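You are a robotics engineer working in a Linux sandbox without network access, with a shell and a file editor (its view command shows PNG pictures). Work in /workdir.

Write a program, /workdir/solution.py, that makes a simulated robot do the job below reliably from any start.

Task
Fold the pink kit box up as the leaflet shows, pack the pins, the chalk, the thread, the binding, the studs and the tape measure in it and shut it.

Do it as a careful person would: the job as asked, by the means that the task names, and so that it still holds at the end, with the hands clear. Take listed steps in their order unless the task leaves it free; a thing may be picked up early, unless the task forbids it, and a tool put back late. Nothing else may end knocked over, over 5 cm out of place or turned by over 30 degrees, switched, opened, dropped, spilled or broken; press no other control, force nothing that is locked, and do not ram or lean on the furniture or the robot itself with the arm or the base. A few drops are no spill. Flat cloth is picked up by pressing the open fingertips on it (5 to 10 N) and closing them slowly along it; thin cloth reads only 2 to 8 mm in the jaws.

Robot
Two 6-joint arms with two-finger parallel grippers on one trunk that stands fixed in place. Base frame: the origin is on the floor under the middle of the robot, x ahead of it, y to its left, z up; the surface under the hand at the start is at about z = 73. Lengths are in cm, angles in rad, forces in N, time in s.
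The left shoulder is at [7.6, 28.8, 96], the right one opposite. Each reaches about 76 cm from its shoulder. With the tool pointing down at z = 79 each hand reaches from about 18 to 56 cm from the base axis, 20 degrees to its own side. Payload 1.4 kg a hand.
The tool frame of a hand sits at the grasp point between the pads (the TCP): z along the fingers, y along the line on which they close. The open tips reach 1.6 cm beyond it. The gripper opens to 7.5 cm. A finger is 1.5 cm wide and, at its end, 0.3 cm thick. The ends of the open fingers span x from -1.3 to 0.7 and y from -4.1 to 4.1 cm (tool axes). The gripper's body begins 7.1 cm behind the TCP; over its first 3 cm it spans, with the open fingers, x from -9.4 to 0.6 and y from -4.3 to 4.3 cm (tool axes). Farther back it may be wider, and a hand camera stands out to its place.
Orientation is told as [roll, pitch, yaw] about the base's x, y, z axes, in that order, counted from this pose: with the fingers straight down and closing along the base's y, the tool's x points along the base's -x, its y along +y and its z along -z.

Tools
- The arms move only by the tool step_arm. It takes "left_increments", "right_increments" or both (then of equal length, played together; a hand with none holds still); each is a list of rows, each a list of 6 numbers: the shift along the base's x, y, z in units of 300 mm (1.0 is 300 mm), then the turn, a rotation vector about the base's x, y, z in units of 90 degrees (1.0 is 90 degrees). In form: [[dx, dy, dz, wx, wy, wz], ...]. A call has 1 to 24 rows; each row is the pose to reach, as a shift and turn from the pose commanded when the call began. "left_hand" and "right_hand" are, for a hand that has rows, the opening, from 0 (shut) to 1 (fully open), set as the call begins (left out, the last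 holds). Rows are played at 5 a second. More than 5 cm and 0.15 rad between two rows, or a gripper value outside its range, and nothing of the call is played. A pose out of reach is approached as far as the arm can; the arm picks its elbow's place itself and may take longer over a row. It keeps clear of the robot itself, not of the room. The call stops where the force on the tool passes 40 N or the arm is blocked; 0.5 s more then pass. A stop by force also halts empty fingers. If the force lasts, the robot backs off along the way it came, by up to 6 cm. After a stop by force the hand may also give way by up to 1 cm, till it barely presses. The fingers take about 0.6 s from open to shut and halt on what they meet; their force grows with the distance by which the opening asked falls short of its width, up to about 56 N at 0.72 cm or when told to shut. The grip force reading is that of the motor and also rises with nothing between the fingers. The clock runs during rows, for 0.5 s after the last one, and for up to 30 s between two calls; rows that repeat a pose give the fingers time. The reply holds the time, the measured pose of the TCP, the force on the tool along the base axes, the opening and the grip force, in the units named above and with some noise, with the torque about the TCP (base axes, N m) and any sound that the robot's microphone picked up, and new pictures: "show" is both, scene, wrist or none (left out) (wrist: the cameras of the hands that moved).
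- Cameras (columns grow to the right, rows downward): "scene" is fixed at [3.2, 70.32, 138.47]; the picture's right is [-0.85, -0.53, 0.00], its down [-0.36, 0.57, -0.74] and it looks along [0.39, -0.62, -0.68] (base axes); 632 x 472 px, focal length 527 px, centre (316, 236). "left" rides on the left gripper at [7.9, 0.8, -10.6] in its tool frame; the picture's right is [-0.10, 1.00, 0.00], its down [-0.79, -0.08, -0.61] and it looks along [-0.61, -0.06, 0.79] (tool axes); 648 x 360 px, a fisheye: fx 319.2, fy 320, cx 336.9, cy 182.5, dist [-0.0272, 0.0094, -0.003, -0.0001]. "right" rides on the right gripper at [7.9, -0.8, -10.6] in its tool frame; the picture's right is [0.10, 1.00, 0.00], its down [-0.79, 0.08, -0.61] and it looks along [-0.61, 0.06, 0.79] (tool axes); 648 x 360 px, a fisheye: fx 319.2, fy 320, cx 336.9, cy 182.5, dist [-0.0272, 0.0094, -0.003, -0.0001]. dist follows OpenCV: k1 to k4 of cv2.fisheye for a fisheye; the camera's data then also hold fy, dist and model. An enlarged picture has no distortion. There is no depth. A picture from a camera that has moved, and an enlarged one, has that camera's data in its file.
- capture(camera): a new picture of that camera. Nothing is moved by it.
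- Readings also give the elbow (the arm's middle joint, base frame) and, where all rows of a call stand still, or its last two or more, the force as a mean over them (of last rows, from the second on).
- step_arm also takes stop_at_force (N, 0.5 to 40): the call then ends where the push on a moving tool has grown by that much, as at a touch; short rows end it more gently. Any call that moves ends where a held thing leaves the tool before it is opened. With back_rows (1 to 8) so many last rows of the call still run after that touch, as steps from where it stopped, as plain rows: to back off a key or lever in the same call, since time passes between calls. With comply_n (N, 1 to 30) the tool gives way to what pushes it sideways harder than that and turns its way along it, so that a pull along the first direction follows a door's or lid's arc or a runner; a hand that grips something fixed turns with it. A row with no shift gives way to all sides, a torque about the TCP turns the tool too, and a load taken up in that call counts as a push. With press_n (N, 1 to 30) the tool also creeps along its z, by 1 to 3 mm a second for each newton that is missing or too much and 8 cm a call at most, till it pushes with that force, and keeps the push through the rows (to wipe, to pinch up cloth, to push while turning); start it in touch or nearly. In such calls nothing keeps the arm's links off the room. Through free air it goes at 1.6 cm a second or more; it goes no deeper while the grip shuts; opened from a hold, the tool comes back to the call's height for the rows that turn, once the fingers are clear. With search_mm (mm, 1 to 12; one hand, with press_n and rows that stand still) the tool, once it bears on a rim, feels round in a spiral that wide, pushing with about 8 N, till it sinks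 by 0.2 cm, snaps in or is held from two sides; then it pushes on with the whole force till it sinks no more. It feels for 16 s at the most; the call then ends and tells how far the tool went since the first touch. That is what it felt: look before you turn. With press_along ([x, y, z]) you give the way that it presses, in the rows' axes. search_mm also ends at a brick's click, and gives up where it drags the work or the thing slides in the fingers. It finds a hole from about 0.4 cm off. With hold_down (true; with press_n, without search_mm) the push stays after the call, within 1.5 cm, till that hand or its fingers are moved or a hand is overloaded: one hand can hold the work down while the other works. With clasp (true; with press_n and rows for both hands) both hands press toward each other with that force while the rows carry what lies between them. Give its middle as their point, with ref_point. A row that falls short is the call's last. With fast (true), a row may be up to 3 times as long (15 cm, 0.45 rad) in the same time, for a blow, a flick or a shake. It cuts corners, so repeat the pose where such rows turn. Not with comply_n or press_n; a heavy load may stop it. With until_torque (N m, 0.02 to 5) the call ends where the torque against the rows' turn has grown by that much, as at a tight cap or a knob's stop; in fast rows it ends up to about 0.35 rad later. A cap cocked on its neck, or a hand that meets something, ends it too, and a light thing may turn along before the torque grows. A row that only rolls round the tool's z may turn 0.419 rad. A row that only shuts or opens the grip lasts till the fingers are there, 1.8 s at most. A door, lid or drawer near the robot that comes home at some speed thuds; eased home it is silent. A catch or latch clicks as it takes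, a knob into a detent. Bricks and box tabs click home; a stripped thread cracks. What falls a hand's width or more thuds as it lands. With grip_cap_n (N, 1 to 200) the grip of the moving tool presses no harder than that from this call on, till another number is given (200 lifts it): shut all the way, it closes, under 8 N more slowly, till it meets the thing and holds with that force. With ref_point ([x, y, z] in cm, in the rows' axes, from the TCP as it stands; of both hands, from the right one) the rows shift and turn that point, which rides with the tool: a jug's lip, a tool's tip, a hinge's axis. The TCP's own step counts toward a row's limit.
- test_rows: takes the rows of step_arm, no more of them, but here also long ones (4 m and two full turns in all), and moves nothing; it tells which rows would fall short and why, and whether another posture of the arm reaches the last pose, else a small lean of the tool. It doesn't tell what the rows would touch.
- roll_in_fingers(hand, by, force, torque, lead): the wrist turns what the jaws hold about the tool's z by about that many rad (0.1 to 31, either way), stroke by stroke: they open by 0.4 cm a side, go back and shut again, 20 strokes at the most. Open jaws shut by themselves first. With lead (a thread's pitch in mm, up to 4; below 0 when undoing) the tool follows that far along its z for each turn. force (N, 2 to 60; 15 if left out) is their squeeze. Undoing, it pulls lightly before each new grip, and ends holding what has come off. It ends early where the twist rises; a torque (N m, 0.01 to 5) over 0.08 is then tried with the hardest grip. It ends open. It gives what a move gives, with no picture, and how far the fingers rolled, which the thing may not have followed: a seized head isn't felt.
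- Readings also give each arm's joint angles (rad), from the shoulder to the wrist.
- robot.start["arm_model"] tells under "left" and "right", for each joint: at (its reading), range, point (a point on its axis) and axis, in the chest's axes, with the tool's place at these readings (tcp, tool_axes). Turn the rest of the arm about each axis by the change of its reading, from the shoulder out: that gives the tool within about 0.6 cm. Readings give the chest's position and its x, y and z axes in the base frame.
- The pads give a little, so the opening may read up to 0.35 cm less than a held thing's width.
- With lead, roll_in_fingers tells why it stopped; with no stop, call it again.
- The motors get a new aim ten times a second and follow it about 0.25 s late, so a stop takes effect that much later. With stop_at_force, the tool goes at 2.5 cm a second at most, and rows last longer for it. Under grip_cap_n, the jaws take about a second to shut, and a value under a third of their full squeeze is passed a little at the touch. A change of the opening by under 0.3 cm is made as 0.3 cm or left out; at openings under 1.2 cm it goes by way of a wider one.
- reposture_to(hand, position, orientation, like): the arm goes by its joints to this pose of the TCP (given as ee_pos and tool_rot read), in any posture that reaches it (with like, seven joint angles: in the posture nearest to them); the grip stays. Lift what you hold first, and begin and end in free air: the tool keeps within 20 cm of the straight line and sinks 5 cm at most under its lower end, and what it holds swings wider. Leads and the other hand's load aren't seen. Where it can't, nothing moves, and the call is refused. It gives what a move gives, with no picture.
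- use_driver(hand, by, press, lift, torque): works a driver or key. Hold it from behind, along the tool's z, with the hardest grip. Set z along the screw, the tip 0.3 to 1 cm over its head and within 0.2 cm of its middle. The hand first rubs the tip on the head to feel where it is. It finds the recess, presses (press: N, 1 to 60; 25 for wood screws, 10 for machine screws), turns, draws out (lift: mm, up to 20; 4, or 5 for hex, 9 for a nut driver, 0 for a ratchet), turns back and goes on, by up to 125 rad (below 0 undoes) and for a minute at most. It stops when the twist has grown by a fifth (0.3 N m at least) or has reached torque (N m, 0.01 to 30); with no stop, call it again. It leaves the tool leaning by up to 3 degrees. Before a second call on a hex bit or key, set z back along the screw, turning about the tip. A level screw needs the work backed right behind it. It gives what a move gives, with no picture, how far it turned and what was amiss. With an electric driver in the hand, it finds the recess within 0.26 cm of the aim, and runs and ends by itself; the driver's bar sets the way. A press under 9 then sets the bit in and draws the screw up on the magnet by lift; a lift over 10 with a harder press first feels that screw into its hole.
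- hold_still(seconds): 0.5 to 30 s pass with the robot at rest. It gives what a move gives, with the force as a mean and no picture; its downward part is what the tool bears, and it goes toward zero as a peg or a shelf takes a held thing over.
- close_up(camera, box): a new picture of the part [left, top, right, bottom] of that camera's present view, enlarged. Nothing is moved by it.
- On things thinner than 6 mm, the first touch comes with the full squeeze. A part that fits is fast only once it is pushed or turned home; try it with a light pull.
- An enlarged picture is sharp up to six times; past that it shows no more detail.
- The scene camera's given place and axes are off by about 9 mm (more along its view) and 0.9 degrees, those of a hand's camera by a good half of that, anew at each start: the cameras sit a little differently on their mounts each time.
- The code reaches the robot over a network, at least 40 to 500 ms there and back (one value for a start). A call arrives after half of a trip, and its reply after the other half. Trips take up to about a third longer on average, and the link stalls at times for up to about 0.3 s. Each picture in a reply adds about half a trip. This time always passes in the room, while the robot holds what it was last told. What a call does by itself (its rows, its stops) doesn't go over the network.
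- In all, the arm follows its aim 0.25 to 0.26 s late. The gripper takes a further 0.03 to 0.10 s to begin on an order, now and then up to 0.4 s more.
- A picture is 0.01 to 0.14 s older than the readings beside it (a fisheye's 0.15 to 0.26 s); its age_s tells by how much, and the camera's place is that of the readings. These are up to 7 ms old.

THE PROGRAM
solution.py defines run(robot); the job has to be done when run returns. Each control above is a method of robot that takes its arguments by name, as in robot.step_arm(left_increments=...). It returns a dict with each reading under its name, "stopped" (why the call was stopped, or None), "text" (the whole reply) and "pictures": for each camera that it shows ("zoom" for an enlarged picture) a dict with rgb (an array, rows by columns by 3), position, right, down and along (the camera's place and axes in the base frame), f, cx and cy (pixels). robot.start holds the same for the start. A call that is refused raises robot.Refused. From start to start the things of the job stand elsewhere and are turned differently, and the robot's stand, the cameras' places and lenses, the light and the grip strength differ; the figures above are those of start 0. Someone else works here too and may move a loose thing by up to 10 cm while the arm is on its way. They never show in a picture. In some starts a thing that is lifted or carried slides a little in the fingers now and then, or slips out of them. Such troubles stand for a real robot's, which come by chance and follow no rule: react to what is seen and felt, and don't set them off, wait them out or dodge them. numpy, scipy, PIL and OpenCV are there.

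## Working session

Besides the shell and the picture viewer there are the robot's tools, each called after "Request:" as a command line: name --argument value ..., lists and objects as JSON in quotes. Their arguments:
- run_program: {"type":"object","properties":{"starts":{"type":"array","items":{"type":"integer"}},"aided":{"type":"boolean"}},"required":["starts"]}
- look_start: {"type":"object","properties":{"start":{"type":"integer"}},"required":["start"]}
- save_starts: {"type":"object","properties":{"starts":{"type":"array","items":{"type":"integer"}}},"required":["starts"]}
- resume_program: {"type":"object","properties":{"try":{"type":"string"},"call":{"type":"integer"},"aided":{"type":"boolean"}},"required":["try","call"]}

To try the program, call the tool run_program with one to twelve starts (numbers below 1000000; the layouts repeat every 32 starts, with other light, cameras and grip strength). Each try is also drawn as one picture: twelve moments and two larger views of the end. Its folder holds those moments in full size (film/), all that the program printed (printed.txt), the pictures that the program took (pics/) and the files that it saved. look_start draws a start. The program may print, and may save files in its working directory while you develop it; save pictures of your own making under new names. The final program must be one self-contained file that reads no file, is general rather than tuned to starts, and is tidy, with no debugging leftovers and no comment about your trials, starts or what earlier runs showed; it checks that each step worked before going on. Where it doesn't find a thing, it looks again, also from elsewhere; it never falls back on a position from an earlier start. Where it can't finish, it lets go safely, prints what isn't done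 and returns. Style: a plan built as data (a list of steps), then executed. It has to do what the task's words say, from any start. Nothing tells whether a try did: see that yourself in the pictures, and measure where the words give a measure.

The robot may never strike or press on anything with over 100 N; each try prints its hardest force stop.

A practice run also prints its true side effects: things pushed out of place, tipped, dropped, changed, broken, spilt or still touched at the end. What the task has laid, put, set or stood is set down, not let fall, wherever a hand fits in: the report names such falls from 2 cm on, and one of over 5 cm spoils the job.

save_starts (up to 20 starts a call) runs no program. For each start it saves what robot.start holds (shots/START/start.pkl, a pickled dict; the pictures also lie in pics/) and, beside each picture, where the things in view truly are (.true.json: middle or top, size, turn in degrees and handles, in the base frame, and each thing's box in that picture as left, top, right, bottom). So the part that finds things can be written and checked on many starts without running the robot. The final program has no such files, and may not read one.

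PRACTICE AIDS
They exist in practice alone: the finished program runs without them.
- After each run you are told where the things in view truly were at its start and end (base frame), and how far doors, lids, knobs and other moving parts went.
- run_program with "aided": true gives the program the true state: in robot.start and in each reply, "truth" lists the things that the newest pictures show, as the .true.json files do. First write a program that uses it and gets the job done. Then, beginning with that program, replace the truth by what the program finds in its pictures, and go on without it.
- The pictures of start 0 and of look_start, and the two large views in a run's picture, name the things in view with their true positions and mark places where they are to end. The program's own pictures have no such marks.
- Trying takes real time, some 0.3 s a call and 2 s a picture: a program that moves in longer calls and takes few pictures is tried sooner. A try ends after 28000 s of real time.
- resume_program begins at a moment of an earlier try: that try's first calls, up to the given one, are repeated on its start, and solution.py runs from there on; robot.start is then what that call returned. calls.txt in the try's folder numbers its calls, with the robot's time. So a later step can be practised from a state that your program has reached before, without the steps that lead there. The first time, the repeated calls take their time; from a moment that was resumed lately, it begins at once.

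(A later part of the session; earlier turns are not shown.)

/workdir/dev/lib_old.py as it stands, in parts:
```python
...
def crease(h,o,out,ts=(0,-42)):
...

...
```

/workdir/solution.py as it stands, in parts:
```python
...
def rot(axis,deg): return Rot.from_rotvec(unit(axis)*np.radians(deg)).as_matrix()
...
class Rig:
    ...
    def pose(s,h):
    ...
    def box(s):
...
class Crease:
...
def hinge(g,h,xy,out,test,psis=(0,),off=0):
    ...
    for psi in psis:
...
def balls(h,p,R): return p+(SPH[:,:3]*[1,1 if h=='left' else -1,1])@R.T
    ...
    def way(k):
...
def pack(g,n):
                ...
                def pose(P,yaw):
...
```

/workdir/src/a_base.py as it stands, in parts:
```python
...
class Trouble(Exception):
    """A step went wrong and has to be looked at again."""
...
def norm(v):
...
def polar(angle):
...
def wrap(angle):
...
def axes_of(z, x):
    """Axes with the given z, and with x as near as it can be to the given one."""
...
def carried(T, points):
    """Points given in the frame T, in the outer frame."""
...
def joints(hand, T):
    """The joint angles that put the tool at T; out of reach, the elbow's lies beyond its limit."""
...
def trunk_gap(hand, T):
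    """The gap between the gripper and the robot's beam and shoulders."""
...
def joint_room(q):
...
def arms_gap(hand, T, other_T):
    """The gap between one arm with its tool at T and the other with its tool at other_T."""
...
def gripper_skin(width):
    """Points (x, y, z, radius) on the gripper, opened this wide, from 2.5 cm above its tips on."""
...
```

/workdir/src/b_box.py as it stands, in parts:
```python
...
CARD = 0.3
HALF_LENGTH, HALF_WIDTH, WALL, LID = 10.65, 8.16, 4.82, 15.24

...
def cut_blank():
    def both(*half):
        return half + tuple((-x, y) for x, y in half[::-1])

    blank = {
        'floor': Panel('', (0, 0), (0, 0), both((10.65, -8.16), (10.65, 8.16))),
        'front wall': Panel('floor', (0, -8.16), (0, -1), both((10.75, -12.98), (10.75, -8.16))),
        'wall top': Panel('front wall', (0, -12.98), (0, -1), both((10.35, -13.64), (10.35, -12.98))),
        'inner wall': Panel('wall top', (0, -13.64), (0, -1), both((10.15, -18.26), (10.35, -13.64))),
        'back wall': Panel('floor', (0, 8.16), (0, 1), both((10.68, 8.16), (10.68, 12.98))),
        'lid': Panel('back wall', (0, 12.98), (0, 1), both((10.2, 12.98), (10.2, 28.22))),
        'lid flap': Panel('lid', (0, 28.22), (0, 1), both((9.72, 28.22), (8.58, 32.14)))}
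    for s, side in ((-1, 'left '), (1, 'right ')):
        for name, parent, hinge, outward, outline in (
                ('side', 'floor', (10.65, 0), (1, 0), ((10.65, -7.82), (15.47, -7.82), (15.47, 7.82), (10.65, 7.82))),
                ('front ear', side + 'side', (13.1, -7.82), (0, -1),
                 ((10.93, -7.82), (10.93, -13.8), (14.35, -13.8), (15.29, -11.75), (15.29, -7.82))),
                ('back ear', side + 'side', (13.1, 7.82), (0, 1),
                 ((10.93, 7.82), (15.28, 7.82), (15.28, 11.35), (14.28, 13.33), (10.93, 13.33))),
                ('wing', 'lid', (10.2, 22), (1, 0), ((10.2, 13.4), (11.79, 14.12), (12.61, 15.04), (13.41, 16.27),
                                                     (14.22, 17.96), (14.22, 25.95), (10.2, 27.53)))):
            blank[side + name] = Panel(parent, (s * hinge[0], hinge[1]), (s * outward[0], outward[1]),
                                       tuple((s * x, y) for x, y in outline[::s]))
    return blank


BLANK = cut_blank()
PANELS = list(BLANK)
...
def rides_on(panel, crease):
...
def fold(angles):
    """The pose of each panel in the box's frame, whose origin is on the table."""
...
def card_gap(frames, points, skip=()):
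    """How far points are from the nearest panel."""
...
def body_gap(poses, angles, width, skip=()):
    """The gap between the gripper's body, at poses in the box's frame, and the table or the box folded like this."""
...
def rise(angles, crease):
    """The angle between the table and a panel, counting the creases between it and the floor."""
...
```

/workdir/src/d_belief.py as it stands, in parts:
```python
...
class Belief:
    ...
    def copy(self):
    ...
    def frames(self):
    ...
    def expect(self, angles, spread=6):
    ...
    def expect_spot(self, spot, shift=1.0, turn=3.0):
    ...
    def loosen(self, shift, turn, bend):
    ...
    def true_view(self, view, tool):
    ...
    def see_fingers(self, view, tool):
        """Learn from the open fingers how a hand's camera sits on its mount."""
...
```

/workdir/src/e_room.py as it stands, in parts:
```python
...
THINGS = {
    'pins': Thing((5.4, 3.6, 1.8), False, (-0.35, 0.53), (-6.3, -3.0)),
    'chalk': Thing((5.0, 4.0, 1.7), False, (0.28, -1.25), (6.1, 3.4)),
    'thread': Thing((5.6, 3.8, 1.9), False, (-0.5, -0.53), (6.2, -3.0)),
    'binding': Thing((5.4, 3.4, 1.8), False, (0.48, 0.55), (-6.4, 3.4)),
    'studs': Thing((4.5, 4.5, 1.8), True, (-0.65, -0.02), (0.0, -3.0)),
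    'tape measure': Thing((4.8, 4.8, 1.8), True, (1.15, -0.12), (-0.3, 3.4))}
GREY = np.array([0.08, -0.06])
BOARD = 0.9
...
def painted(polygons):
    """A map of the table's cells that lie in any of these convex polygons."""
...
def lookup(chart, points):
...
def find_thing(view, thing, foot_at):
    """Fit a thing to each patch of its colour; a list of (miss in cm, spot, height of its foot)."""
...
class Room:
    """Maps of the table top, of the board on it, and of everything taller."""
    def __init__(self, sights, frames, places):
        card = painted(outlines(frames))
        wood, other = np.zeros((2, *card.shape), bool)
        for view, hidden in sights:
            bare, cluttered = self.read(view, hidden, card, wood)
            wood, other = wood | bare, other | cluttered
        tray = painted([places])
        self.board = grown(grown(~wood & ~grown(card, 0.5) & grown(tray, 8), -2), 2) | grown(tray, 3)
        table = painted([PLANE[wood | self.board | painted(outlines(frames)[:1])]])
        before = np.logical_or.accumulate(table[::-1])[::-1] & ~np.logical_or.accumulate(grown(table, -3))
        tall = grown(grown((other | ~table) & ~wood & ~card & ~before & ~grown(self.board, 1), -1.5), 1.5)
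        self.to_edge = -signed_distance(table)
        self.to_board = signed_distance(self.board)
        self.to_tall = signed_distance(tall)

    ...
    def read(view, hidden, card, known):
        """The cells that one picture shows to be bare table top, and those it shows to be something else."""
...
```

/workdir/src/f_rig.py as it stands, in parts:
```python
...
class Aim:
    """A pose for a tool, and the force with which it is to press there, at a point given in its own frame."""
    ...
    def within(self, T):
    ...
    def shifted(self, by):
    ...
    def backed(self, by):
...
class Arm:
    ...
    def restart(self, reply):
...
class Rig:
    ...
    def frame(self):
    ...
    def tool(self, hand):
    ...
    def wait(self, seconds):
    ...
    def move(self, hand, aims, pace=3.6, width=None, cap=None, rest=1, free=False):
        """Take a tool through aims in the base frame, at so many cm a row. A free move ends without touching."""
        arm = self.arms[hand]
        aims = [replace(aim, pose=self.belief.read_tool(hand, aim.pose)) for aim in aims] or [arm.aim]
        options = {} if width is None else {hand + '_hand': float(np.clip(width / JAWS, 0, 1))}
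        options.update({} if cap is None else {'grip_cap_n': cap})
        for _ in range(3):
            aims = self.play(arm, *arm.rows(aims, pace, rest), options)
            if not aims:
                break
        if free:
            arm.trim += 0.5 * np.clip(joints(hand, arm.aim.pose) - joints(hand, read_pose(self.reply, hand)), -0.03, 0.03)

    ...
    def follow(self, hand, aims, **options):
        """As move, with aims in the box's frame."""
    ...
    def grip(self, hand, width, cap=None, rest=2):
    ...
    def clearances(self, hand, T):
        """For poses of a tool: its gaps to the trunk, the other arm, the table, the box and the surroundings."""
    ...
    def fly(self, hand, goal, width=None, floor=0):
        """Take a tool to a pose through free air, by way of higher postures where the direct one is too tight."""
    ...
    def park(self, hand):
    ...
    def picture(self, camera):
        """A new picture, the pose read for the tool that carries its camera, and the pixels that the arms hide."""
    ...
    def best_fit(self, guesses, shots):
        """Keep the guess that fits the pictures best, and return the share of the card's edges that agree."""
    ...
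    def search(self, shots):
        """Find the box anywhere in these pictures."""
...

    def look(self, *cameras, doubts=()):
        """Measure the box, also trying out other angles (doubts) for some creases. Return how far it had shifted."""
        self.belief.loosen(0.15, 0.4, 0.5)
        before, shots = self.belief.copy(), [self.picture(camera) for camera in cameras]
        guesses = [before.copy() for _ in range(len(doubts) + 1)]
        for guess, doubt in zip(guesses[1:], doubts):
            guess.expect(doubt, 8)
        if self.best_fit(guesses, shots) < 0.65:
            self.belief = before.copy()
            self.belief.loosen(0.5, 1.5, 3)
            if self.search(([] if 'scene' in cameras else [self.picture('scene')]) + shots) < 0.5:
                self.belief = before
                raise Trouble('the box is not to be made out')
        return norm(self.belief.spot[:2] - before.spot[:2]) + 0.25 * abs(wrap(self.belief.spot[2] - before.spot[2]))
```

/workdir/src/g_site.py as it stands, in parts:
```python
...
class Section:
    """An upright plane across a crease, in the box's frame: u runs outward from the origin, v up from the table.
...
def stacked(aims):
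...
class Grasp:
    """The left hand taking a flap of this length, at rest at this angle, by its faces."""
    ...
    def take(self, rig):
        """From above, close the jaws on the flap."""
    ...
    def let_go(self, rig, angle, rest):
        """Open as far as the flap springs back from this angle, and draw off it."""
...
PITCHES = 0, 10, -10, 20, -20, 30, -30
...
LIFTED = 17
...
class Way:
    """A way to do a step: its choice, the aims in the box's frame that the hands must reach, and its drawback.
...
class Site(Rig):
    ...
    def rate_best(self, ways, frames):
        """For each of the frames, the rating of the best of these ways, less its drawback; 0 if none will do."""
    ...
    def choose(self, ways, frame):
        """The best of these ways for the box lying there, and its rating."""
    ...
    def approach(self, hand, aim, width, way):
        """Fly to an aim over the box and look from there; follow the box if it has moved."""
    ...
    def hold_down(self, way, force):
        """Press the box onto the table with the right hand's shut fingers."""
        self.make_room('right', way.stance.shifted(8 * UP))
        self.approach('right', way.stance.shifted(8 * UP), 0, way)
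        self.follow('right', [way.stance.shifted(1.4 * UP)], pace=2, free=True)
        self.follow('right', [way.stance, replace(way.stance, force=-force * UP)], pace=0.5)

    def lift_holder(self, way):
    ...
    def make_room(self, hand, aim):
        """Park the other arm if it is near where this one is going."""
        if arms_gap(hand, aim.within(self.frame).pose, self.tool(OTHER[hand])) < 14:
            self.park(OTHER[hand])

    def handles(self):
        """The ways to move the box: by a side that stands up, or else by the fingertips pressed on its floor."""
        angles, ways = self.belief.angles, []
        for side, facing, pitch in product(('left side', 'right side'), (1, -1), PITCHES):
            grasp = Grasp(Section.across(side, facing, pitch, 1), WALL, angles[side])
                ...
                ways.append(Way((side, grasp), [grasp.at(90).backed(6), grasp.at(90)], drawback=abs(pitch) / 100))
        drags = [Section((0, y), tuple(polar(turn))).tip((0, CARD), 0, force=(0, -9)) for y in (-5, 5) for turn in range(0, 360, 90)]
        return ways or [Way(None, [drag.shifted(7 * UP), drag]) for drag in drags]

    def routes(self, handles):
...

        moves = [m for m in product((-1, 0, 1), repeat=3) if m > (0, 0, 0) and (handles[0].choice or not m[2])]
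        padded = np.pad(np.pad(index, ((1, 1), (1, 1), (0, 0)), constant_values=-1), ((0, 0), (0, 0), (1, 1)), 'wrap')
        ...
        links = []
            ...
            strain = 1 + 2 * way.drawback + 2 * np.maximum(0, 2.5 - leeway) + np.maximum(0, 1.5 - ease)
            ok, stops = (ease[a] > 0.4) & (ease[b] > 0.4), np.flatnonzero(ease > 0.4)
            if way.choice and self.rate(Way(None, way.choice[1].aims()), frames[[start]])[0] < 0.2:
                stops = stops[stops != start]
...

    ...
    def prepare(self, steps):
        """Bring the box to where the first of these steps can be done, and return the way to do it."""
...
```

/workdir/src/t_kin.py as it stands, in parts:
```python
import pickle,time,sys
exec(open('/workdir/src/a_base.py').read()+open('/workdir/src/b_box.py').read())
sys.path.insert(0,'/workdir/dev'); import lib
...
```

```bash
cd /workdir/src && cat > h_steps.py <<'EOF'


# ---------------------------------------------------------------- folding the tray

def sections(crease, pitches):
    """The sections at which a flap may be worked, each with its drawback."""
    for pitch, share, facing in product(pitches, (0, 0.34, -0.34), (1, -1)):
        if share >= 0 or not pitch:
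            yield Section.across(crease, facing, pitch, share * BLANK[crease].breadth), abs(pitch) / 100 + abs(share) / 6


def flat_points(*places):
    return [(x, y, CARD) for x, y in places]


@dataclass(frozen=True)
class Prise:
    """Lift a flap off the table: one fingertip presses inside its crease, the other pushes its edge, and the hand rolls."""
    crease: str
    inside: float
    tries = 5
    ROLL, PRESS = 42, 20

    def __str__(self):
        return f'lifting the {self.crease}'

    @property
    def outcome(self):
        return {self.crease: 22}

    def done(self, rig):
        return rise(rig.belief.angles, self.crease) >= LIFTED

    def span(self, angle, roll=0):
        """The opening that reaches from the inner fingertip to the edge of the flap."""
        return self.inside * polar(roll)[0] + polar(angle - roll) @ (BLANK[self.crease].length, CARD / 2)

    def rolled(self, section, rest, roll, press):
        angle = roll + np.degrees(np.arcsin(polar(rest)[1] + self.inside * polar(roll)[1] / BLANK[self.crease].length))
        return section.tip((-self.inside, CARD), -roll, -self.span(angle, roll) / 2, (-0.15 * press, -press))

    def ways(self, rig, angles):
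        ways = []
        for section, drawback in sections(self.crease, (0,)):
            aims = [self.rolled(section, 0, roll, self.PRESS) for roll in (0, self.ROLL)]
            if body_gap(stacked(aims), angles, 6.4).min() > 0.3:
                ways.append(Way(section, [aims[0].backed(7), *aims], drawback=drawback))
        return ways

    def perform(self, rig, way):
        section, rest = way.choice, max(0, rise(rig.belief.angles, self.crease))
        span = self.span(rest)
        width = min(JAWS, span + 1.3)
        landing = span - self.inside + 0.8 - width

        def level(u, v, width, press=0, pull=0):
            return section.tip((u, v), 2.5, -width / 2, (-pull, -press), -0.1 * width * (pull > 0))

        rig.approach('left', level(landing, 7, width), width, way)
        rig.follow('left', [level(landing, 1.4, width)], pace=2, free=True)
        rig.follow('left', [level(landing, CARD, width), level(landing, CARD, width, 8)], pace=0.5)
        rig.follow('left', [level(-self.inside, CARD, span, 8)], width=span - 0.05, cap=20, rest=2)
        rig.follow('left', [level(-self.inside, CARD, span, self.PRESS, 3)], pace=0.8, rest=0)
        rig.grip('left', span - 2.5, cap=8)
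        rig.follow('left', [self.rolled(section, rest, roll, self.PRESS) for roll in np.linspace(0, self.ROLL, 8)])
        rig.follow('left', [section.tip((-self.inside, CARD), -self.ROLL, -3.4, (0, -12))], width=6.8)
        rig.follow('left', [section.tip((-self.inside, CARD), -self.ROLL, -3.4),
                            section.tip((-self.inside - 1.5, 2), -self.ROLL, -3.4), section.tip((1, 6), 0)], pace=2, rest=2)
        own = rig.belief.angles[self.crease]
        rig.belief.expect({self.crease: own + 12}, 8)
        rig.look('left', doubts=[{self.crease: own}, {self.crease: own + 26}])


@dataclass(frozen=True)
class Fold:
    """Take a lifted flap by its faces, and hold it overbent so that it springs back to the wanted angle."""
    crease: str
    to: float
    enough: float
    tries = 3
    KEPT = 0.58

    def __str__(self):
        return f'folding the {self.crease}'

    @property
    def outcome(self):
        return {self.crease: self.KEPT * self.to}

    def done(self, rig):
        return rig.belief.angles[self.crease] >= self.enough

    def ways(self, rig, angles):
        ways = []
        for section, drawback in sections(self.crease, PITCHES):
            grasp = Grasp(section, BLANK[self.crease].length, angles[self.crease])
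            turning = [grasp.at(angle, 5) for angle in (90, (90 + self.to) / 2, self.to)]
            low = body_gap(stacked(turning), angles, CARD, BLANK).min()
            skip = [name for name in PANELS if rides_on(name, self.crease)] + [BLANK[self.crease].parent]
            if low > -0.1 and body_gap(stacked(grasp.aims() + turning), angles, CARD, skip).min() > 0.1:
                ways.append(Way(grasp, grasp.aims() + turning, drawback=drawback))
        return ways

    def perform(self, rig, way):
        rig.approach('left', way.choice.above(), 3.3, way)
        grasp = replace(way.choice, rest=rig.belief.angles[self.crease])
        rest = self.outcome[self.crease]
        grasp.take(rig)
        grasp.swing(rig, 90 - grasp.tilt, self.to)
        rig.wait(22)
        grasp.swing(rig, self.to, rest + 3)
        grasp.let_go(rig, rest + 3, rest)
        rig.belief.expect(self.outcome)
        rig.belief.loosen(0.4, 1.5, 0)
        rig.look('left', 'scene', doubts=[{self.crease: grasp.rest}])


@dataclass(frozen=True)
class Ear:
    """Take an ear from above and swing it in about its upright crease, while the other hand holds the box down."""
    crease: str
    hold: tuple
    press: float
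    tries = 3
    ENOUGH = 78

    def __str__(self):
        return f'turning in the {self.crease}'

    @property
    def outcome(self):
        return {self.crease: 88}

    def done(self, rig):
        return rig.belief.angles[self.crease] >= self.ENOUGH

    def at(self, angles, angle, facing):
        """With the camera toward the ear's free end (facing 1), the fingers' slope needs more room from the crease."""
        panel = BLANK[self.crease]
        up, out = X * np.sign(panel.hinge[0]), np.array((*panel.outward, 0))
        radius = panel.length - (1.3 if facing > 0 else 1.6)
        place = up * (HALF_LENGTH + 2.44 + TIP) + out * (abs(panel.hinge[1]) + radius)
        return Aim(pose(place, axes_of(-up, facing * out))).within(fold({**angles, self.crease: angle})[PANELS.index(self.crease)])

    def ways(self, rig, angles):
        ways = []
        for facing, to, drawback in ((-1, 155, 0), (1, 148, 0.3)):
            aims = [self.at(angles, angle, facing) for angle in np.linspace(angles[self.crease], to, 4)]
            ways.append(Way((facing, to), [aims[0].backed(5), aims[2].backed(6), *aims], drawback=drawback, hold=flat_points(*self.hold)))
        return ways

    def perform(self, rig, way):
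        facing, to = way.choice
        rig.hold_down(way, self.press)
        rig.approach('left', way.left[0], 3, way)
        angles, rest = rig.belief.angles, 0.58 * to

        def swing(start, end):
            rig.follow('left', [self.at(angles, angle, facing) for angle in np.linspace(start, end, int(abs(end - start) / 6) + 2)])

        start = self.at(angles, angles[self.crease], facing)
        rig.follow('left', [start.backed(3)], pace=1.5, free=True)
        rig.follow('left', [start], pace=1)
        rig.grip('left', 0, cap=25, rest=5)
        if not 0.05 < rig.width('left') < 0.7:
            raise Trouble('the ear is not between the jaws')
        swing(angles[self.crease], to)
        rig.wait(15)
        swing(to, rest)
        rig.grip('left', 2.3)
        rig.follow('left', [self.at(angles, rest, facing).backed(6)], pace=2, rest=2)
        rig.lift_holder(way)
        rig.belief.expect({self.crease: rest}, 8)
        rig.look('left', 'right', doubts=[{self.crease: angles[self.crease]}, {self.crease: rest - 25}])


FLOOR_POINTS = flat_points((0, 2), (4, 2), (-4, 2), (0, 4.5), (4, 4.5), (-4, 4.5))


@dataclass(frozen=True)
class RaiseFront:
    """Take the lifted inner wall and draw the front wall upright by it."""
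    tries = 3
    outcome = {'front wall': 51, 'inner wall': 18}

    def __str__(self):
        return 'raising the front wall'

    def done(self, rig):
        return rig.belief.angles['front wall'] >= 42

    @staticmethod
    def at(grasp, wall, end, force):
        """The front wall and the gripped inner wall at these angles to the table."""
        tip = (-WALL - TOP, CARD / 2) + WALL * polar(wall) + TOP * polar((wall + end) / 2) + grasp.radius * polar(end)
        return grasp.section.tip(tip, 90 - end, force=force * polar(wall + 90))

    def ways(self, rig, angles):
        ways = []
        for section, drawback in sections('inner wall', PITCHES[:5]):
            grasp = Grasp(section, INNER, rise(angles, 'inner wall'), wall=angles['front wall'])
            aims = grasp.aims() + [self.at(grasp, 45, 75, 5), self.at(grasp, 90, 100, 5)]
            if body_gap(stacked(aims), angles, CARD, ['inner wall']).min() > 0.4:
                ways.append(Way(grasp, aims, drawback=drawback, hold=FLOOR_POINTS))
        return ways

    def perform(self, rig, way):
        rig.hold_down(way, 18)
        rig.approach('left', way.choice.above(), 3.3, way)
        grasp = replace(way.choice, rest=rise(rig.belief.angles, 'inner wall'))
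        grasp.take(rig)
        rising = zip(np.linspace(0, 90, 12), np.linspace(90 - grasp.tilt, 100, 12), [0, 3] + [5] * 10)
        rig.follow('left', [self.at(grasp, *stage) for stage in rising])
        rig.wait(10)
        rig.follow('left', [self.at(grasp, *stage) for stage in np.linspace((90, 100, 5), (52, 72, 0), 6)])
        rig.grip('left', 3)
        rig.follow('left', [self.at(grasp, 52, 72, 0).backed(6)], pace=2, rest=2)
        rig.lift_holder(way)
        before = {crease: rig.belief.angles[crease] for crease in self.outcome}
        rig.belief.expect(self.outcome, 8)
        rig.look('left', 'right', doubts=[before])


@dataclass(frozen=True)
class RollOver:
    """Push the front wall up, roll the inner wall over it between the jaws, and press with the palm till its tabs click."""
    tries = 3
    outcome = {'front wall': 90, 'wall top': 80, 'inner wall': 100, 'left side': 89, 'right side': 89}
    # The inner fingertip's u and v, the opening, and the force along u and v.
    STROKE = ((4.5, 7.4, 3.9, 0, 0), (2, 8, 3.9, -2, 0), (0, 8, 3.9, -3, 0), (-1.2, 7.6, 3.9, -4, -2),
              (-2.1, 6.5, 3.9, -2, -5), (-2.3, 5, 3.9, 0, -6))
    SQUEEZE = (-2.3, 3.8, 3.4, 0, -6), (-1.9, 3, 2.7, 0, -6), (-1.3, 2.2, 1.9, 0, -6), (-0.8, 2, 1, 0, -3)
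    PRESSES = (20, 8), (28, 5), (31, 5), (31, 3), (34, 5)

    def __str__(self):
        return 'locking the inner wall'

    def done(self, rig):
        angles = rig.belief.angles
        return angles['front wall'] > 80 and rise(angles, 'inner wall') > 255

    @staticmethod
    def stroke(section, u, v, width, *force):
        return section.tip((u, v), 0, -width / 2, force)

    @staticmethod
    def palm(section, v, pitch, press=0):
        aim = replace(section, pitch=pitch).tip((-TOP / 2, v), 0, force=(0, -press))
        return replace(aim, point=np.array([-9.4, 0, -6.6]))

    def ways(self, rig, angles):
        return [Way(section, [self.stroke(section, 7.5, 13, 3.9, 0, 0), self.stroke(section, 7.5, 7.2, 3.9, 0, 0),
                              self.stroke(section, *self.SQUEEZE[-1]), self.palm(section, 1.5, 24, 28)], hold=FLOOR_POINTS)
                for section in (Section.across('front wall', facing, 0, 5) for facing in (1, -1))]

    def perform(self, rig, way):
        section, clicks = way.choice, rig.clicks
        rig.hold_down(way, 18)
        rig.approach('left', way.left[0], 3.9, way)
        rig.follow('left', [way.left[1]], pace=2, free=True)
        rig.follow('left', [self.stroke(section, *stage) for stage in self.STROKE], pace=0.9)
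        for stage in self.SQUEEZE:
            rig.follow('left', [self.stroke(section, *stage)], pace=0.4, width=stage[2], cap=200, rest=2)
        rig.grip('left', 0, rest=5)
        rig.follow('left', [self.palm(section, 2.8, 0)], width=0, cap=12, rest=3)
        rig.follow('left', [self.palm(section, 2.8, 24)])
        for press, cap in self.PRESSES:
            if rig.clicks < clicks + 2:
                rig.follow('left', [self.palm(section, 1.5, 24, press)], pace=0.5, width=0, cap=cap, rest=12)
        rig.follow('left', [self.palm(section, 2.5, 24)], pace=2)
        rig.grip('left', 3)
        rig.follow('left', [self.palm(section, 9, 24), self.palm(section, 10, 0)], pace=2, rest=2)
        rig.lift_holder(way)
        sprung = [{'front wall': 55, 'wall top': 30, 'inner wall': inner} for inner in (30, 60, 90)]
        rig.belief.expect(self.outcome, 4)
        rig.look('left', 'right', 'scene', doubts=[] if rig.clicks >= clicks + 2 else sprung)
EOF
python3 - <<'EOF'
s=open('/workdir/src/h_steps.py').read()
s=s.replace(", wall=angles['front wall'])",")")
open('/workdir/src/h_steps.py','w').write(s)
s=open('/workdir/src/b_box.py').read()
s=s.replace("HALF_LENGTH, HALF_WIDTH, WALL, LID = 10.65, 8.16, 4.82, 15.24","HALF_LENGTH, HALF_WIDTH = 10.65, 8.16\nWALL, TOP, INNER, LID, FLAP = 4.82, 0.66, 4.62, 15.24, 3.92")
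open('/workdir/src/b_box.py','w').write(s)
s=open('/workdir/src/e_room.py').read()
s=s.replace("tray = painted([places])","tray = painted([places] if len(places) else [])")
for a,b in (('(-6.3, -3.0)','(-6.3, -3.2)'),('(6.1, 3.4)','(6.1, 3.7)'),('(6.2, -3.0)','(6.2, -3.2)'),('(-6.4, 3.4)','(-6.4, 3.7)'),('(0.0, -3.0)','(0.0, -3.2)'),('(-0.3, 3.4)','(-0.3, 3.7)')): s=s.replace(a,b)
open('/workdir/src/e_room.py','w').write(s)
s=open('/workdir/src/g_site.py').read()
s=s.replace('''        drags = [Section((0, y), tuple(polar(turn))).tip((0, CARD), 0, force=(0, -9)) for y in (-5, 5) for turn in range(0, 360, 90)]
        return ways or [Way(None, [drag.shifted(7 * UP), drag]) for drag in drags]
''','''        if max(angles['left side'], angles['right side']) < 45:
            for y, turn in product((-5, 5), range(0, 360, 90)):
                drag = Section((0, y), tuple(polar(turn))).tip((0, CARD), 0, force=(0, -9))
                ways.append(Way(None, [drag.shifted(7 * UP), drag], drawback=0.5))
        return ways
''')
s=s.replace("if m > (0, 0, 0) and (handles[0].choice or not m[2])]","if m > (0, 0, 0)]")
s=s.replace("            ok, stops = (ease[a] > 0.4) & (ease[b] > 0.4), np.flatnonzero(ease > 0.4)\n","            ok = (ease[a] > 0.4) & (ease[b] > 0.4) & (bool(way.choice) | (spots[a, 2] == spots[b, 2]))\n            stops = np.flatnonzero(ease > 0.4)\n")
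s=s.replace('''        for _ in range(3):
            self.fly(hand, aim.within(self.frame).pose, width, floor=3)''','''        for _ in range(3):
            self.make_room(hand, aim)
            self.fly(hand, aim.within(self.frame).pose, width, floor=3)''')
s=s.replace("        self.make_room('right', way.stance.shifted(8 * UP))\n","        self.park('left')\n")
s=s.replace('''        """Park the other arm if it is near where this one is going."""
        if arms_gap(hand, aim.within(self.frame).pose, self.tool(OTHER[hand])) < 14:
            self.park(OTHER[hand])
''','''        """Park the other arm, unless it is at work."""
        if not self.arms[OTHER[hand]].aim.force.any():
            self.park(OTHER[hand])
''')
open('/workdir/src/g_site.py','w').write(s)
EOF
cat > i_pack.py <<'EOF'


# ---------------------------------------------------------------- packing

def pinch_aim(thing, spot, foot, turn, pitch):
    """The jaws across the narrow side of a thing, the wrist pitched toward the camera or away from it."""
    level = axes_of(-UP, np.array([*polar(spot[2] + turn), 0]))
    axes = level @ rot(Y, pitch)
    tip = np.array([*spot[:2], foot + 0.6 + 0.006 * abs(pitch)]) + 0.7 * level[:, 0]
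    return Aim(pose(tip - TIP * axes[:, 2], axes))


@dataclass(frozen=True)
class Pack:
    """Pick a thing up and set it down at its place in the box."""
    name: str
    tries = 6
    outcome = {}
    CARRY = 6.2

    def __str__(self):
        return f'packing the {self.name}'

    def done(self, rig):
        return self.name in rig.packed

    def pick(self, rig, turn, pitch):
        spot, foot = rig.things[self.name]
        return pinch_aim(THINGS[self.name], spot, TABLE + foot, turn, pitch)

    def pick_ease(self, rig, hand, aim):
        """How well a hand reaches an aim at the thing, clear of the table, the box and the other things."""
        poses = stacked([aim, aim.shifted(self.CARRY * UP)])
        ease = min(10 * joint_room(joints(hand, poses) - rig.belief.x[SLOT[hand][:6]]).min(), trunk_gap(hand, poses).min() - 0.8)
        if ease <= 0:
            return ease
        skin = gripper_skin(6.6)
        lowest = (carried(aim.pose, skin[:, :3])[:, 2] - skin[:, 3]).min() - TABLE - rig.things[self.name][1] - 1.9
        tall = (lookup(rig.room.to_tall, balls(hand, aim.pose)) - BALLS[:, 3]).min() + 1
        return min(ease, 3 * lowest, tall)

    def ways(self, rig, angles):
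        thing, ways = THINGS[self.name], []
        for hand, pitch in product(HANDS[::-1], (0, 10, -12, -24, -34)):
            ease, turn = max((min(self.pick_ease(rig, hand, self.pick(rig, turn, pitch)), 1.5) + 0.01 * (turn % 180 == 0), turn)
                             for turn in range(0, 360, 30 if thing.round else 180))
            for yaw in (90, -90):
                put = pinch_aim(thing, (*thing.slot, yaw), CARD + 0.1, 0, pitch)
                if ease > 0.25 and body_gap(put.pose, angles, thing.size[1] + 0.9) > 0.3:
                    drawback = min(0.6, abs(pitch) / 100 + 0.3 * (1.51 - ease))
                    ways.append(Way((hand, turn, pitch), **{hand: [put.shifted(self.CARRY * UP), put]}, drawback=drawback))
        return ways

    def perform(self, rig, way):
        (hand, turn, pitch), thing = way.choice, THINGS[self.name]
        above, put = getattr(way, hand)
        rig.park(OTHER[hand])
        for _ in range(3):
            rig.fly(hand, self.pick(rig, turn, pitch).shifted(self.CARRY * UP).pose, min(JAWS, thing.size[1] + 2.6), floor=3)
            shift = rig.locate(self.name, hand)
            if self.pick_ease(rig, hand, self.pick(rig, turn, pitch)) <= 0:
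                raise Trouble(f'the {self.name} lay elsewhere')
            if shift < 2:
                break
        pick = self.pick(rig, turn, pitch)
        rig.move(hand, [pick.shifted(2.5 * UP)], pace=2, free=True)
        rig.move(hand, [pick], pace=1)
        rig.grip(hand, 0, cap=22, rest=6)
        if abs(rig.width(hand) + 0.15 - thing.size[1]) > 0.8:
            rig.grip(hand, min(JAWS, max(rig.width(hand), thing.size[1]) + 2))
            raise Trouble(f'the jaws did not close on the {self.name}')
        rig.carry(hand, self.name, [pick.shifted(self.CARRY * UP)], above, put)
        rig.look(hand)
        rig.locate(self.name, hand)
        if rig.in_box(self.name):
            rig.packed.add(self.name)
EOF
cat > j_lid.py <<'EOF'


# ---------------------------------------------------------------- shutting the lid

def lid_point(total, along=LID):
    """A point on the lid, as (y, z) of the box, when lid and back wall share this angle as they do of themselves."""
    return (HALF_WIDTH, CARD / 2) + WALL * polar(np.interp(total, (0, 60, 105), (0, 48, 90))) + along * polar(total)


def lid_angles(total):
    wall = float(np.interp(total, (0, 60, 105), (0, 48, 90)))
    return {'back wall': wall, 'lid': total - wall}


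def behind(facing, x=0):
    return Section((x, 0), (0, 1), facing)


def before(facing, x=0):
    return Section((x, 0), (0, -1), facing)


@dataclass(frozen=True)
class CreaseLid:
    """Lift the lid by its flap, then push it upright from behind, while the other hand presses on what is packed."""
    tries = 3
    outcome = {'back wall': 50, 'lid': 15}

    def __str__(self):
        return 'raising the back wall'

    def done(self, rig):
        return rise(rig.belief.angles, 'lid') >= 55

    @staticmethod
    def lifting(section, grasp, total):
        flap = total + grasp.rest + 4
        return section.tip(lid_point(total) + grasp.radius * polar(flap), 90 - flap)

    @staticmethod
    def pushing(section, total, back=0.0):
        """The flank of the shut fingers against the lid's edge, their tips well behind the lid."""
        tilt = np.interp(total, (16, 40, 100, 180), (15, 25, 35, 10))
        flank, depth = max(total, 109 - tilt), np.interp(total, (16, 25, 85, 120), (4.5, 5.7, 3.4, 4))
        return section.tip(lid_point(total) - depth * polar(flank) + (0.4 + back) * polar(flank - 90), tilt)

    def ways(self, rig, angles):
        ways = []
        for facing in (1, -1):
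            section, grasp = behind(facing), Grasp(Section.across('lid flap', facing), FLAP, angles['lid flap'])
            aims = [self.pushing(section, 20, 1.5), self.pushing(section, 120), self.lifting(section, grasp, 66)]
            press = before(-facing, THINGS['studs'].slot[0]).tip((-THINGS['studs'].slot[1], 2.1), 28, force=(0, -10))
            ways.append(Way((section, grasp), grasp.aims() + aims, [press.shifted(7 * UP), press], stance=press.shifted(0)))
        return ways

    def perform(self, rig, way):
        section, grasp = way.choice
        rig.hold_down(way, 10)
        if rise(rig.belief.angles, 'lid') < 16:
            self.lift(rig, way)
        total = rise(rig.belief.angles, 'lid')
        if total < 16:
            raise Trouble('the lid has not come up')
        start = self.pushing(section, total, 1.5)
        rig.fly('left', start.shifted(9 * UP + 2 * Y).within(rig.frame).pose, 0)
        rig.follow('left', [start.shifted(3 * UP + Y), start], pace=2, free=True)
        rig.follow('left', [self.pushing(section, angle) for angle in np.linspace(total, 120, 24)], pace=1)
        rig.wait(12)
        rig.follow('left', [self.pushing(section, angle) for angle in np.linspace(120, 62, 10)] + [self.pushing(section, 62, 3)], pace=2)
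        rig.lift_holder(way)
        rig.belief.expect(self.outcome, 8)
        rig.look('right', 'scene', doubts=[lid_angles(total)])

    def lift(self, rig, way):
        section, grasp = way.choice
        rig.approach('left', grasp.above(), 3.3, way)
        grasp = replace(grasp, rest=rig.belief.angles['lid flap'])
        grasp.take(rig)
        rig.follow('left', [self.lifting(section, grasp, total) for total in np.linspace(0, 66, 12)])
        rig.wait(15)
        rig.follow('left', [self.lifting(section, grasp, total) for total in np.linspace(66, 30, 6)])
        rig.grip('left', 3)
        rig.follow('left', [self.lifting(section, grasp, 30).backed(6)], pace=2, rest=2)
        rig.belief.expect(lid_angles(28))
        rig.look('left', 'scene', doubts=[lid_angles(0)])


@dataclass(frozen=True)
class Shut:
    """The left hand brings the lid over; the right straddles its front edge, bends the flap in and presses it home."""
    tries = 4
    outcome = {}
    # The lid's and the flap's angle, and how far down the flap the outer fingertip is.
    TUCK = (66, 50, 3.5), (66, 64, 3.2), (66, 78, 2.7), (66, 92, 2.3), (67, 105, 2.1), (73, 104, 2.1), (79, 103, 2.1)

    def __str__(self):
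        return 'shutting the lid'

    def done(self, rig):
        return rise(rig.belief.angles, 'lid') > 172

    @staticmethod
    def keeping(section, total, force=0):
        """The open jaws with one tip on the lid and the other behind the back wall."""
        tip = lid_point(total, 6.3) + 0.4 * polar(total - 90)
        tilt = min(52, np.degrees(np.arccos(min(1, (8.55 - tip[0]) / JAWS)))) if total > 120 else 52
        return section.tip(tip, tilt, -JAWS / 2, force * polar(total + 90))

    @staticmethod
    def on_lid(lid, back=2.5):
        return (-8.3, 4.95) + (LID - back) * polar(90 - lid) + CARD / 2 * polar(180 - lid)

    def pressing(self, section, lid, tilt, width, force=0):
        return section.tip(self.on_lid(lid), tilt, -width / 2, force * polar(-lid))

    def straddling(self, section, lid, flap, radius):
        """One fingertip on the lid and the other on the flap: the aim and the opening."""
        tip = self.on_lid(lid, 0) - CARD / 2 * polar(180 - lid) + radius * polar(90 - lid - flap) + CARD / 2 * polar(180 - lid - flap)
        across = tip - self.on_lid(lid)
        force = max(0, flap - 57) * 0.1 / radius * polar(-lid - flap)
        return section.tip(tip, -np.degrees(np.arctan2(across[1], across[0])), norm(across) / 2, force), norm(across)

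    def ways(self, rig, angles):
        ways = []
        for facing in (1, -1):
            back, front = behind(facing), before(-facing, facing)
            left = [self.keeping(back, 58).shifted(3 * Y), self.keeping(back, 110, 4), self.keeping(back, 153, 4)]
            right = [front.tip((10.3, 9), 50), front.tip((8.5, 3.9), 50), self.pressing(front, 54, 15, JAWS).shifted(3 * UP),
                     self.straddling(front, *self.TUCK[4])[0], self.pressing(front, 91, 0, 5, 7)]
            ways.append(Way((back, front), left, right))
        return ways

    def perform(self, rig, way):
        back, front = way.choice
        rig.approach('right', way.right[0], 0, way)
        rig.follow('right', [front.tip((10.3, 3.9), 50)], pace=2, free=True)
        rig.follow('right', [front.tip((8.5, 3.9), 50)], pace=0.7)
        total = min(rise(rig.belief.angles, 'lid') - 6, 90)
        rig.fly('left', self.keeping(back, total).shifted(3 * Y).within(rig.frame).pose, JAWS)
        rig.follow('left', [self.keeping(back, total)], pace=1, free=True)
        rig.follow('left', [self.keeping(back, angle, np.interp(angle, (65, 100), (0, 4))) for angle in np.linspace(total, 153, 24)])
        rig.follow('right', [front.tip((12.3, 5), 50), front.tip((16.3, 14), 30)], pace=2, width=JAWS)
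        above = self.pressing(front, 54, 15, JAWS)
        rig.follow('right', [above.shifted(3 * UP - 6 * Y), above.shifted(3 * UP)], free=True)
        rig.belief.expect({'back wall': 90, 'lid': 55})
        rig.look('right', 'scene')
        rig.follow('right', [above] + [self.pressing(front, *stage) for stage in np.linspace((54, 15, JAWS, 0), (66, 10, JAWS, 2), 4)], pace=1.5)
        for stage in self.TUCK:
            aim, width = self.straddling(front, *stage)
            rig.follow('right', [aim], pace=0.5, width=width, cap=200)
        rig.follow('right', [self.pressing(front, 79, 5, width, 1)], pace=0.5)
        rig.follow('right', [self.pressing(front, lid, 0, width + 2, force) for lid, force in ((80, 3), (84, 3), (88, 3), (91, 3), (91, 7))],
                   pace=0.6, width=width + 2, rest=3)
        rig.wait(8)
        rig.follow('left', [self.keeping(back, 153).shifted(Y + 2 * UP), self.keeping(back, 153).shifted(4 * Y + 8 * UP)], pace=1.5)
        rig.follow('right', [self.pressing(front, 91, 0, width + 2), self.pressing(front, 91, 0, width + 2).shifted(9 * UP)], pace=1.5)
        rig.wait(5)
        rig.belief.expect({'back wall': 89, 'lid': 92, 'lid flap': 86}, 4)
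        rig.look('right', 'scene', doubts=[{'back wall': 55, 'lid': 48, 'lid flap': 60}, {'back wall': 85, 'lid': 65, 'lid flap': 60}])
EOF
cat > k_plan.py <<'EOF'


# ---------------------------------------------------------------- the job

class Bench(Site):
    """The site, with what is known of the things to pack."""

    def __init__(self, robot):
        super().__init__(robot)
        self.things, self.packed, self.sights = {}, set(), []

    def foot_at(self, place):
        """The height above the table of what lies under a place."""
        if card_gap(self.belief.frames(), np.array([*place[:2], TABLE + CARD / 2])) < 0.1:
            return CARD
        return BOARD if self.room is None or lookup(self.room.to_board, place[None])[0] < 0 else 0

    def in_box(self, name):
        local = carried(np.linalg.inv(self.frame), [(*self.things[name][0][:2], TABLE)])[0]
        return abs(local[0]) < 8.6 and -5.2 < local[1] < 6

    def spot_thing(self, name, views, miss):
        """Note where these views show a thing, if any does; its yaw stays as near as it can to what it was."""
        fits = sorted((fit for view in views for fit in find_thing(view, THINGS[name], self.foot_at)), key=lambda fit: fit[0])
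        if not fits or fits[0][0] > miss:
            return False
        _, spot, foot = fits[0]
        yaw = self.things[name][0][2] if name in self.things else 0
        self.things[name] = np.array([*spot[:2], yaw if THINGS[name].round else yaw + wrap(2 * (spot[2] - yaw)) / 2]), foot
        return True

    def view(self, camera):
        return self.belief.true_view(*self.picture(camera)[:2])

    def locate(self, name, hand):
        """Measure with a hand's camera where a thing lies, and return how far that is from where it was thought to be."""
        old = self.things[name][0]
        if not self.spot_thing(name, [self.view(hand)], 0.3):
            self.hunt(name)
            raise Trouble(f'the {name} lay elsewhere')
        return norm((self.things[name][0] - old) * (1, 1, 0.08))

    def hunt(self, name):
        """Look for a thing from above where it last was, then all over the table."""
        targets = [self.things[name][0][:2]] if name in self.things else []
        for target in targets + [(x, y) for y in (-20, 0, 20, -35, 35) for x in (52, 32)]:
            hand = 'right' if target[1] < 5 else 'left'
            self.park(OTHER[hand])
            for T in self.viewpoints(hand, np.array(target), 1, (15,)):
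                self.fly(hand, T, JAWS, floor=5)
                if self.spot_thing(name, [self.view(hand), self.view('scene')], 0.3):
                    return
        raise Trouble(f'the {name} cannot be found')

    def carry(self, hand, name, lifted, above, put):
        """Carry the gripped thing up, over to an aim above the box and down, and let go of it there."""
        width = self.width(hand)
        self.move(hand, lifted, pace=2)
        if self.width(hand) > width - 1:
            self.fly(hand, above.within(self.frame).pose, floor=3)
        if self.width(hand) > width - 1:
            self.look(hand)
            self.follow(hand, [put.shifted(2.2 * UP)], pace=1.5, free=True)
            self.follow(hand, [put], pace=0.6)
        if self.width(hand) < width - 1:
            self.hunt(name)
            raise Trouble(f'the {name} slipped out')
        self.grip(hand, width + 1)
        self.follow(hand, [above], pace=2, rest=2)
        self.things[name] = np.array([*carried(self.frame, [(*THINGS[name].slot, 0)])[0, :2], self.belief.spot[2] + 90]), CARD

    def viewpoints(self, hand, target, count, heights):
        """Poses, as unlike each other as may be, from which a hand's camera looks at a place on the table."""
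        height, lean, azimuth, roll = np.array(list(product(heights, (0, 18, 36), range(0, 360, 45), range(0, 360, 30)))).T
        ahead = np.c_[polar(azimuth), 0 * azimuth]
        axes = axes_of(ahead * polar(lean)[:, 1:] - UP * polar(lean)[:, :1], -ahead) @ rot(UP, roll[:, None])
        eye, sight = axes @ (7.9, 0, -10.6), axes @ (-0.61, 0, 0.79)
        places = (*target, TABLE) - eye + sight * ((height + eye[:, 2]) / np.minimum(sight[:, 2], -0.1))[:, None]
        poses = pose(places, axes)[sight[:, 2] < -0.5]
        poses = poses[(joint_room(joints(hand, poses)) > 0.15) & (self.clearances(hand, poses).min(0) > 2.5)]
        chosen, q = [], joints(hand, poses)
        novelty = -poses[:, 2, :3] @ (-0.61, 0, 0.79)
        for _ in range(min(count, len(poses))):
            chosen.append(novelty.argmax())
            novelty = norm(q[:, None] - q[chosen]).min(1)
        return poses[sorted(chosen, key=lambda k: q[k, 5])]

    def chart(self, *cameras):
        """Look at the box, and add the pictures to the map of the table and the things on it."""
        shots = [self.picture(camera) for camera in cameras]
        if self.room is None and self.search(shots) < 0.5:
            raise Trouble('the box is not to be seen')
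        if self.room is not None:
            self.see(shots)
        self.sights += [(self.belief.true_view(view, tool), hidden) for view, tool, hidden in shots]
        for name in THINGS:
            self.spot_thing(name, [view for view, _ in self.sights[-len(shots):]], 0.2 if name in self.things else 0.5)
        self.room = Room(self.sights, self.belief.frames(), np.array([spot[:2] for spot, _ in self.things.values()]))

    def survey(self):
        """Find everything, and learn the errors of the arms and cameras by viewing the flat blank from several sides."""
        for hand in HANDS:
            self.belief.see_fingers(*self.picture(hand)[:2])
        self.chart('scene', *HANDS)
        for hand in HANDS:
            self.park(hand)
        self.chart('scene')
        for hand, y, count in (('right', 7, 4), ('left', -6, 3), ('left', 14, 3)):
            self.park(OTHER[hand])
            target = min(carried(self.frame, [(x, y + dy, 0) for x in (-6, 6) for dy in (-8, 8)])[:, :2],
                         key=lambda place: norm(place - SHOULDER[hand][:2]))
            for T in self.viewpoints(hand, target, count, (9, 13)):
                self.fly(hand, T, floor=4)
                self.chart(hand)
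        for name in THINGS:
            if name not in self.things:
                self.hunt(name)

    def retreat(self):
        """Let go of the card and take both hands up and away."""
        for hand in HANDS:
            here = Aim(self.tool(hand))
            self.arms[hand].restart(self.reply)
            self.move(hand, [here], width=max(3, self.width(hand) + 1), rest=2)
            if self.clearances(hand, here.pose).min() < 2:
                self.move(hand, [here.backed(4), here.backed(4).shifted(4 * UP)], pace=1.5)
        for hand in HANDS:
            self.park(hand)


def make_plan(first, second):
    """The leaflet's steps, then the packing, then the lid; first and second name the two sides."""
    on_lid = tuple(product((0, 6, -6), (13, 20, 4)))
    at_the_ends = (0, -3), (0, 26), (7, 30), (-7, 30), (7, 22), (-7, 22), (5, -3), (-5, -3)
    plan = []
    for side in (first, second):
        plan += [Prise(f'{side} side', 1.2), Fold(f'{side} side', 146, 76)]
    plan += [Ear(f'{side} front ear', on_lid, 16) for side in (first, second)]
    plan += [Prise('inner wall', 0.4), RaiseFront(), RollOver()]
    plan += [Ear(f'{side} back ear', at_the_ends, 10) for side in (first, second)]
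    for side in (first, second):
        plan += [Prise(f'{side} wing', 1.0), Fold(f'{side} wing', 156, 87)]
    plan += [Prise('lid flap', 1.0), Fold('lid flap', 102, 52)]
    plan += [Pack(name) for name in THINGS]
    return plan + [CreaseLid(), Shut()]


def best_plan(rig):
    """The plan that begins with the side that is easier to get at as the blank lies."""
    def start_ease(plan):
        prise, fold_up = plan[:2]
        angles = rig.belief.angles
        return sum(weight * rig.rate_best(ways, rig.frame[None])[0] for weight, ways in (
            (2, prise.ways(rig, angles)), (1, fold_up.ways(rig, {**angles, **prise.outcome}))))

    return max(make_plan('left', 'right'), make_plan('right', 'left'), key=start_ease)


def execute(rig, plan, at=0):
    """Do each step until it is seen to be done, going back to the one before if that has come undone."""
    tries = dict.fromkeys(plan, 0)
    while at < len(plan):
        step = plan[at]
        if step.done(rig):
            at += 1
        elif at and not plan[at - 1].done(rig):
            at -= 1
        elif tries[step] == step.tries:
            return plan[at:]
        else:
            tries[step] += 1
            try:
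                step.perform(rig, rig.prepare([later for later in plan[at:] if not later.done(rig)]))
            except Trouble as trouble:
                print(f'While {step}: {trouble}')
                recover(rig)
    return []


def recover(rig):
    for _ in range(3):
        try:
            rig.retreat()
            rig.belief.loosen(0.7, 2, 4)
            rig.look('scene', *HANDS)
            return
        except Trouble as trouble:
            print(f'While drawing back: {trouble}')


def run(robot):
    rig = Bench(robot)
    try:
        rig.survey()
        left = execute(rig, best_plan(rig))
    except Trouble as trouble:
        left = [f'everything ({trouble})']
    recover(rig)
    print('Not done: ' + ', '.join(map(str, left)) if left else 'The box is folded, packed and shut.')
EOF
python3 - <<'EOF'
s=open('/workdir/src/f_rig.py').read()
old=s[s.index("    def look(self"):]
new='''    def see(self, shots, doubts=()):
        """Measure the box, also trying out other angles (doubts) for some creases. Return how far it had shifted."""
        self.belief.loosen(0.15, 0.4, 0.5)
        before = self.belief.copy()
        guesses = [before.copy() for _ in range(len(doubts) + 1)]
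        for guess, doubt in zip(guesses[1:], doubts):
            guess.expect(doubt, 8)
        if self.best_fit(guesses, shots) < 0.65:
            self.belief = before.copy()
            self.belief.loosen(0.5, 1.5, 3)
            if self.search([self.picture('scene')] + [shot for shot in shots if shot[0].camera != 'scene']) < 0.5:
                self.belief = before
                raise Trouble('the box is not to be made out')
        return norm(self.belief.spot[:2] - before.spot[:2]) + 0.25 * abs(wrap(self.belief.spot[2] - before.spot[2]))

    def look(self, *cameras, doubts=()):
        return self.see([self.picture(camera) for camera in cameras], doubts)
'''
open('/workdir/src/f_rig.py','w').write(s.replace(old,new))
EOF
cat > build.sh <<'EOF'
#!/bin/bash
# build.sh [overlay.py ...] : concatenate the sources (and development overlays) into solution.py
cd /workdir/src; cat [a-k]_*.py "$@" > ../solution.py; python3 -m py_compile ../solution.py && wc -l ../solution.py; rm -rf ../__pycache__
EOF
chmod +x build.sh; ./build.sh
cat > t_plan.py <<'EOF'
import pickle,time,sys,glob
exec(''.join(open(f).read() for f in sorted(glob.glob('/workdir/src/[a-k]_*.py'))))
np.set_printoptions(precision=1,suppress=True,linewidth=200)
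ROOMS=pickle.load(open('/tmp/rooms.pkl','rb'))
def make(s):
    class R: start=pickle.load(open(f'/workdir/shots/{s}/start.pkl','rb'))
    spot,room,places,tr=ROOMS[s]; rig=Bench(R); rig.room=Room.__new__(Room); rig.room.__dict__.update(room); rig.belief.expect_spot(spot)
    for n,p in zip(THINGS,places): rig.things[n]=np.array([*p,tr.get(n,tr['small work board'])['yaw']]),.9
    return rig
if __name__=='__main__':
  for s in map(int,sys.argv[1:]):
    rig=make(s); plan=best_plan(rig); out=f'{s} {rig.belief.spot}:'; t0=time.time(); legs=[]
    def slide(h,path):
        global out
        rig.belief.expect_spot(path[-1]); out+=f" >{'drag' if not h.choice else ''}({path[-1][0]:.0f},{path[-1][1]:.0f},{wrap(path[-1][2]):.0f})"; legs.append(1)
        if h.choice: rig.belief.expect({h.choice[0]:max(50,rig.belief.angles[h.choice[0]])})
    rig.slide=slide
    for k,st in enumerate(plan):
        if st.done(rig): continue
        try: rig.prepare(plan[k:]); r=rig.choose(st.ways(rig,rig.belief.angles),rig.frame)[0]; out+=f' {type(st).__name__[:2]}{r:.1f}'
        except Trouble as e: out+=f' !!{type(st).__name__}'
        if st.outcome: rig.belief.expect(st.outcome)
    print(out,len(legs),'legs',round(time.time()-t0),'s',flush=True)
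EOF
timeout 550 python3 t_plan.py 28
```

```text
2041 ../solution.pyTraceback (most recent call last):
  File "/workdir/src/t_plan.py", line 12, in <module>
    rig=make(s); plan=best_plan(rig); out=f'{s} {rig.belief.spot}:'; t0=time.time(); legs=[]
                      ~~~~~~~~~^^^^^
  File "<string>", line 1998, in best_plan
  File "<string>", line 1996, in start_ease
  File "<string>", line 1429, in ways
  File "<string>", line 340, in body_gap
  File "<string>", line 333, in card_gap
    return _wrapreduction(a, np.minimum, 'min', axis, None, out,
                          keepdims=keepdims, initial=initial, where=where)
    return ufunc.reduce(obj, axis, dtype, out, **passkwargs)
           ~~~~~~~~~~~~^^^^^^^^^^^^^^^^^^^^^^^^^^^^^^^^^^^^^
ValueError: zero-size array to reduction operation minimum which has no identity
```

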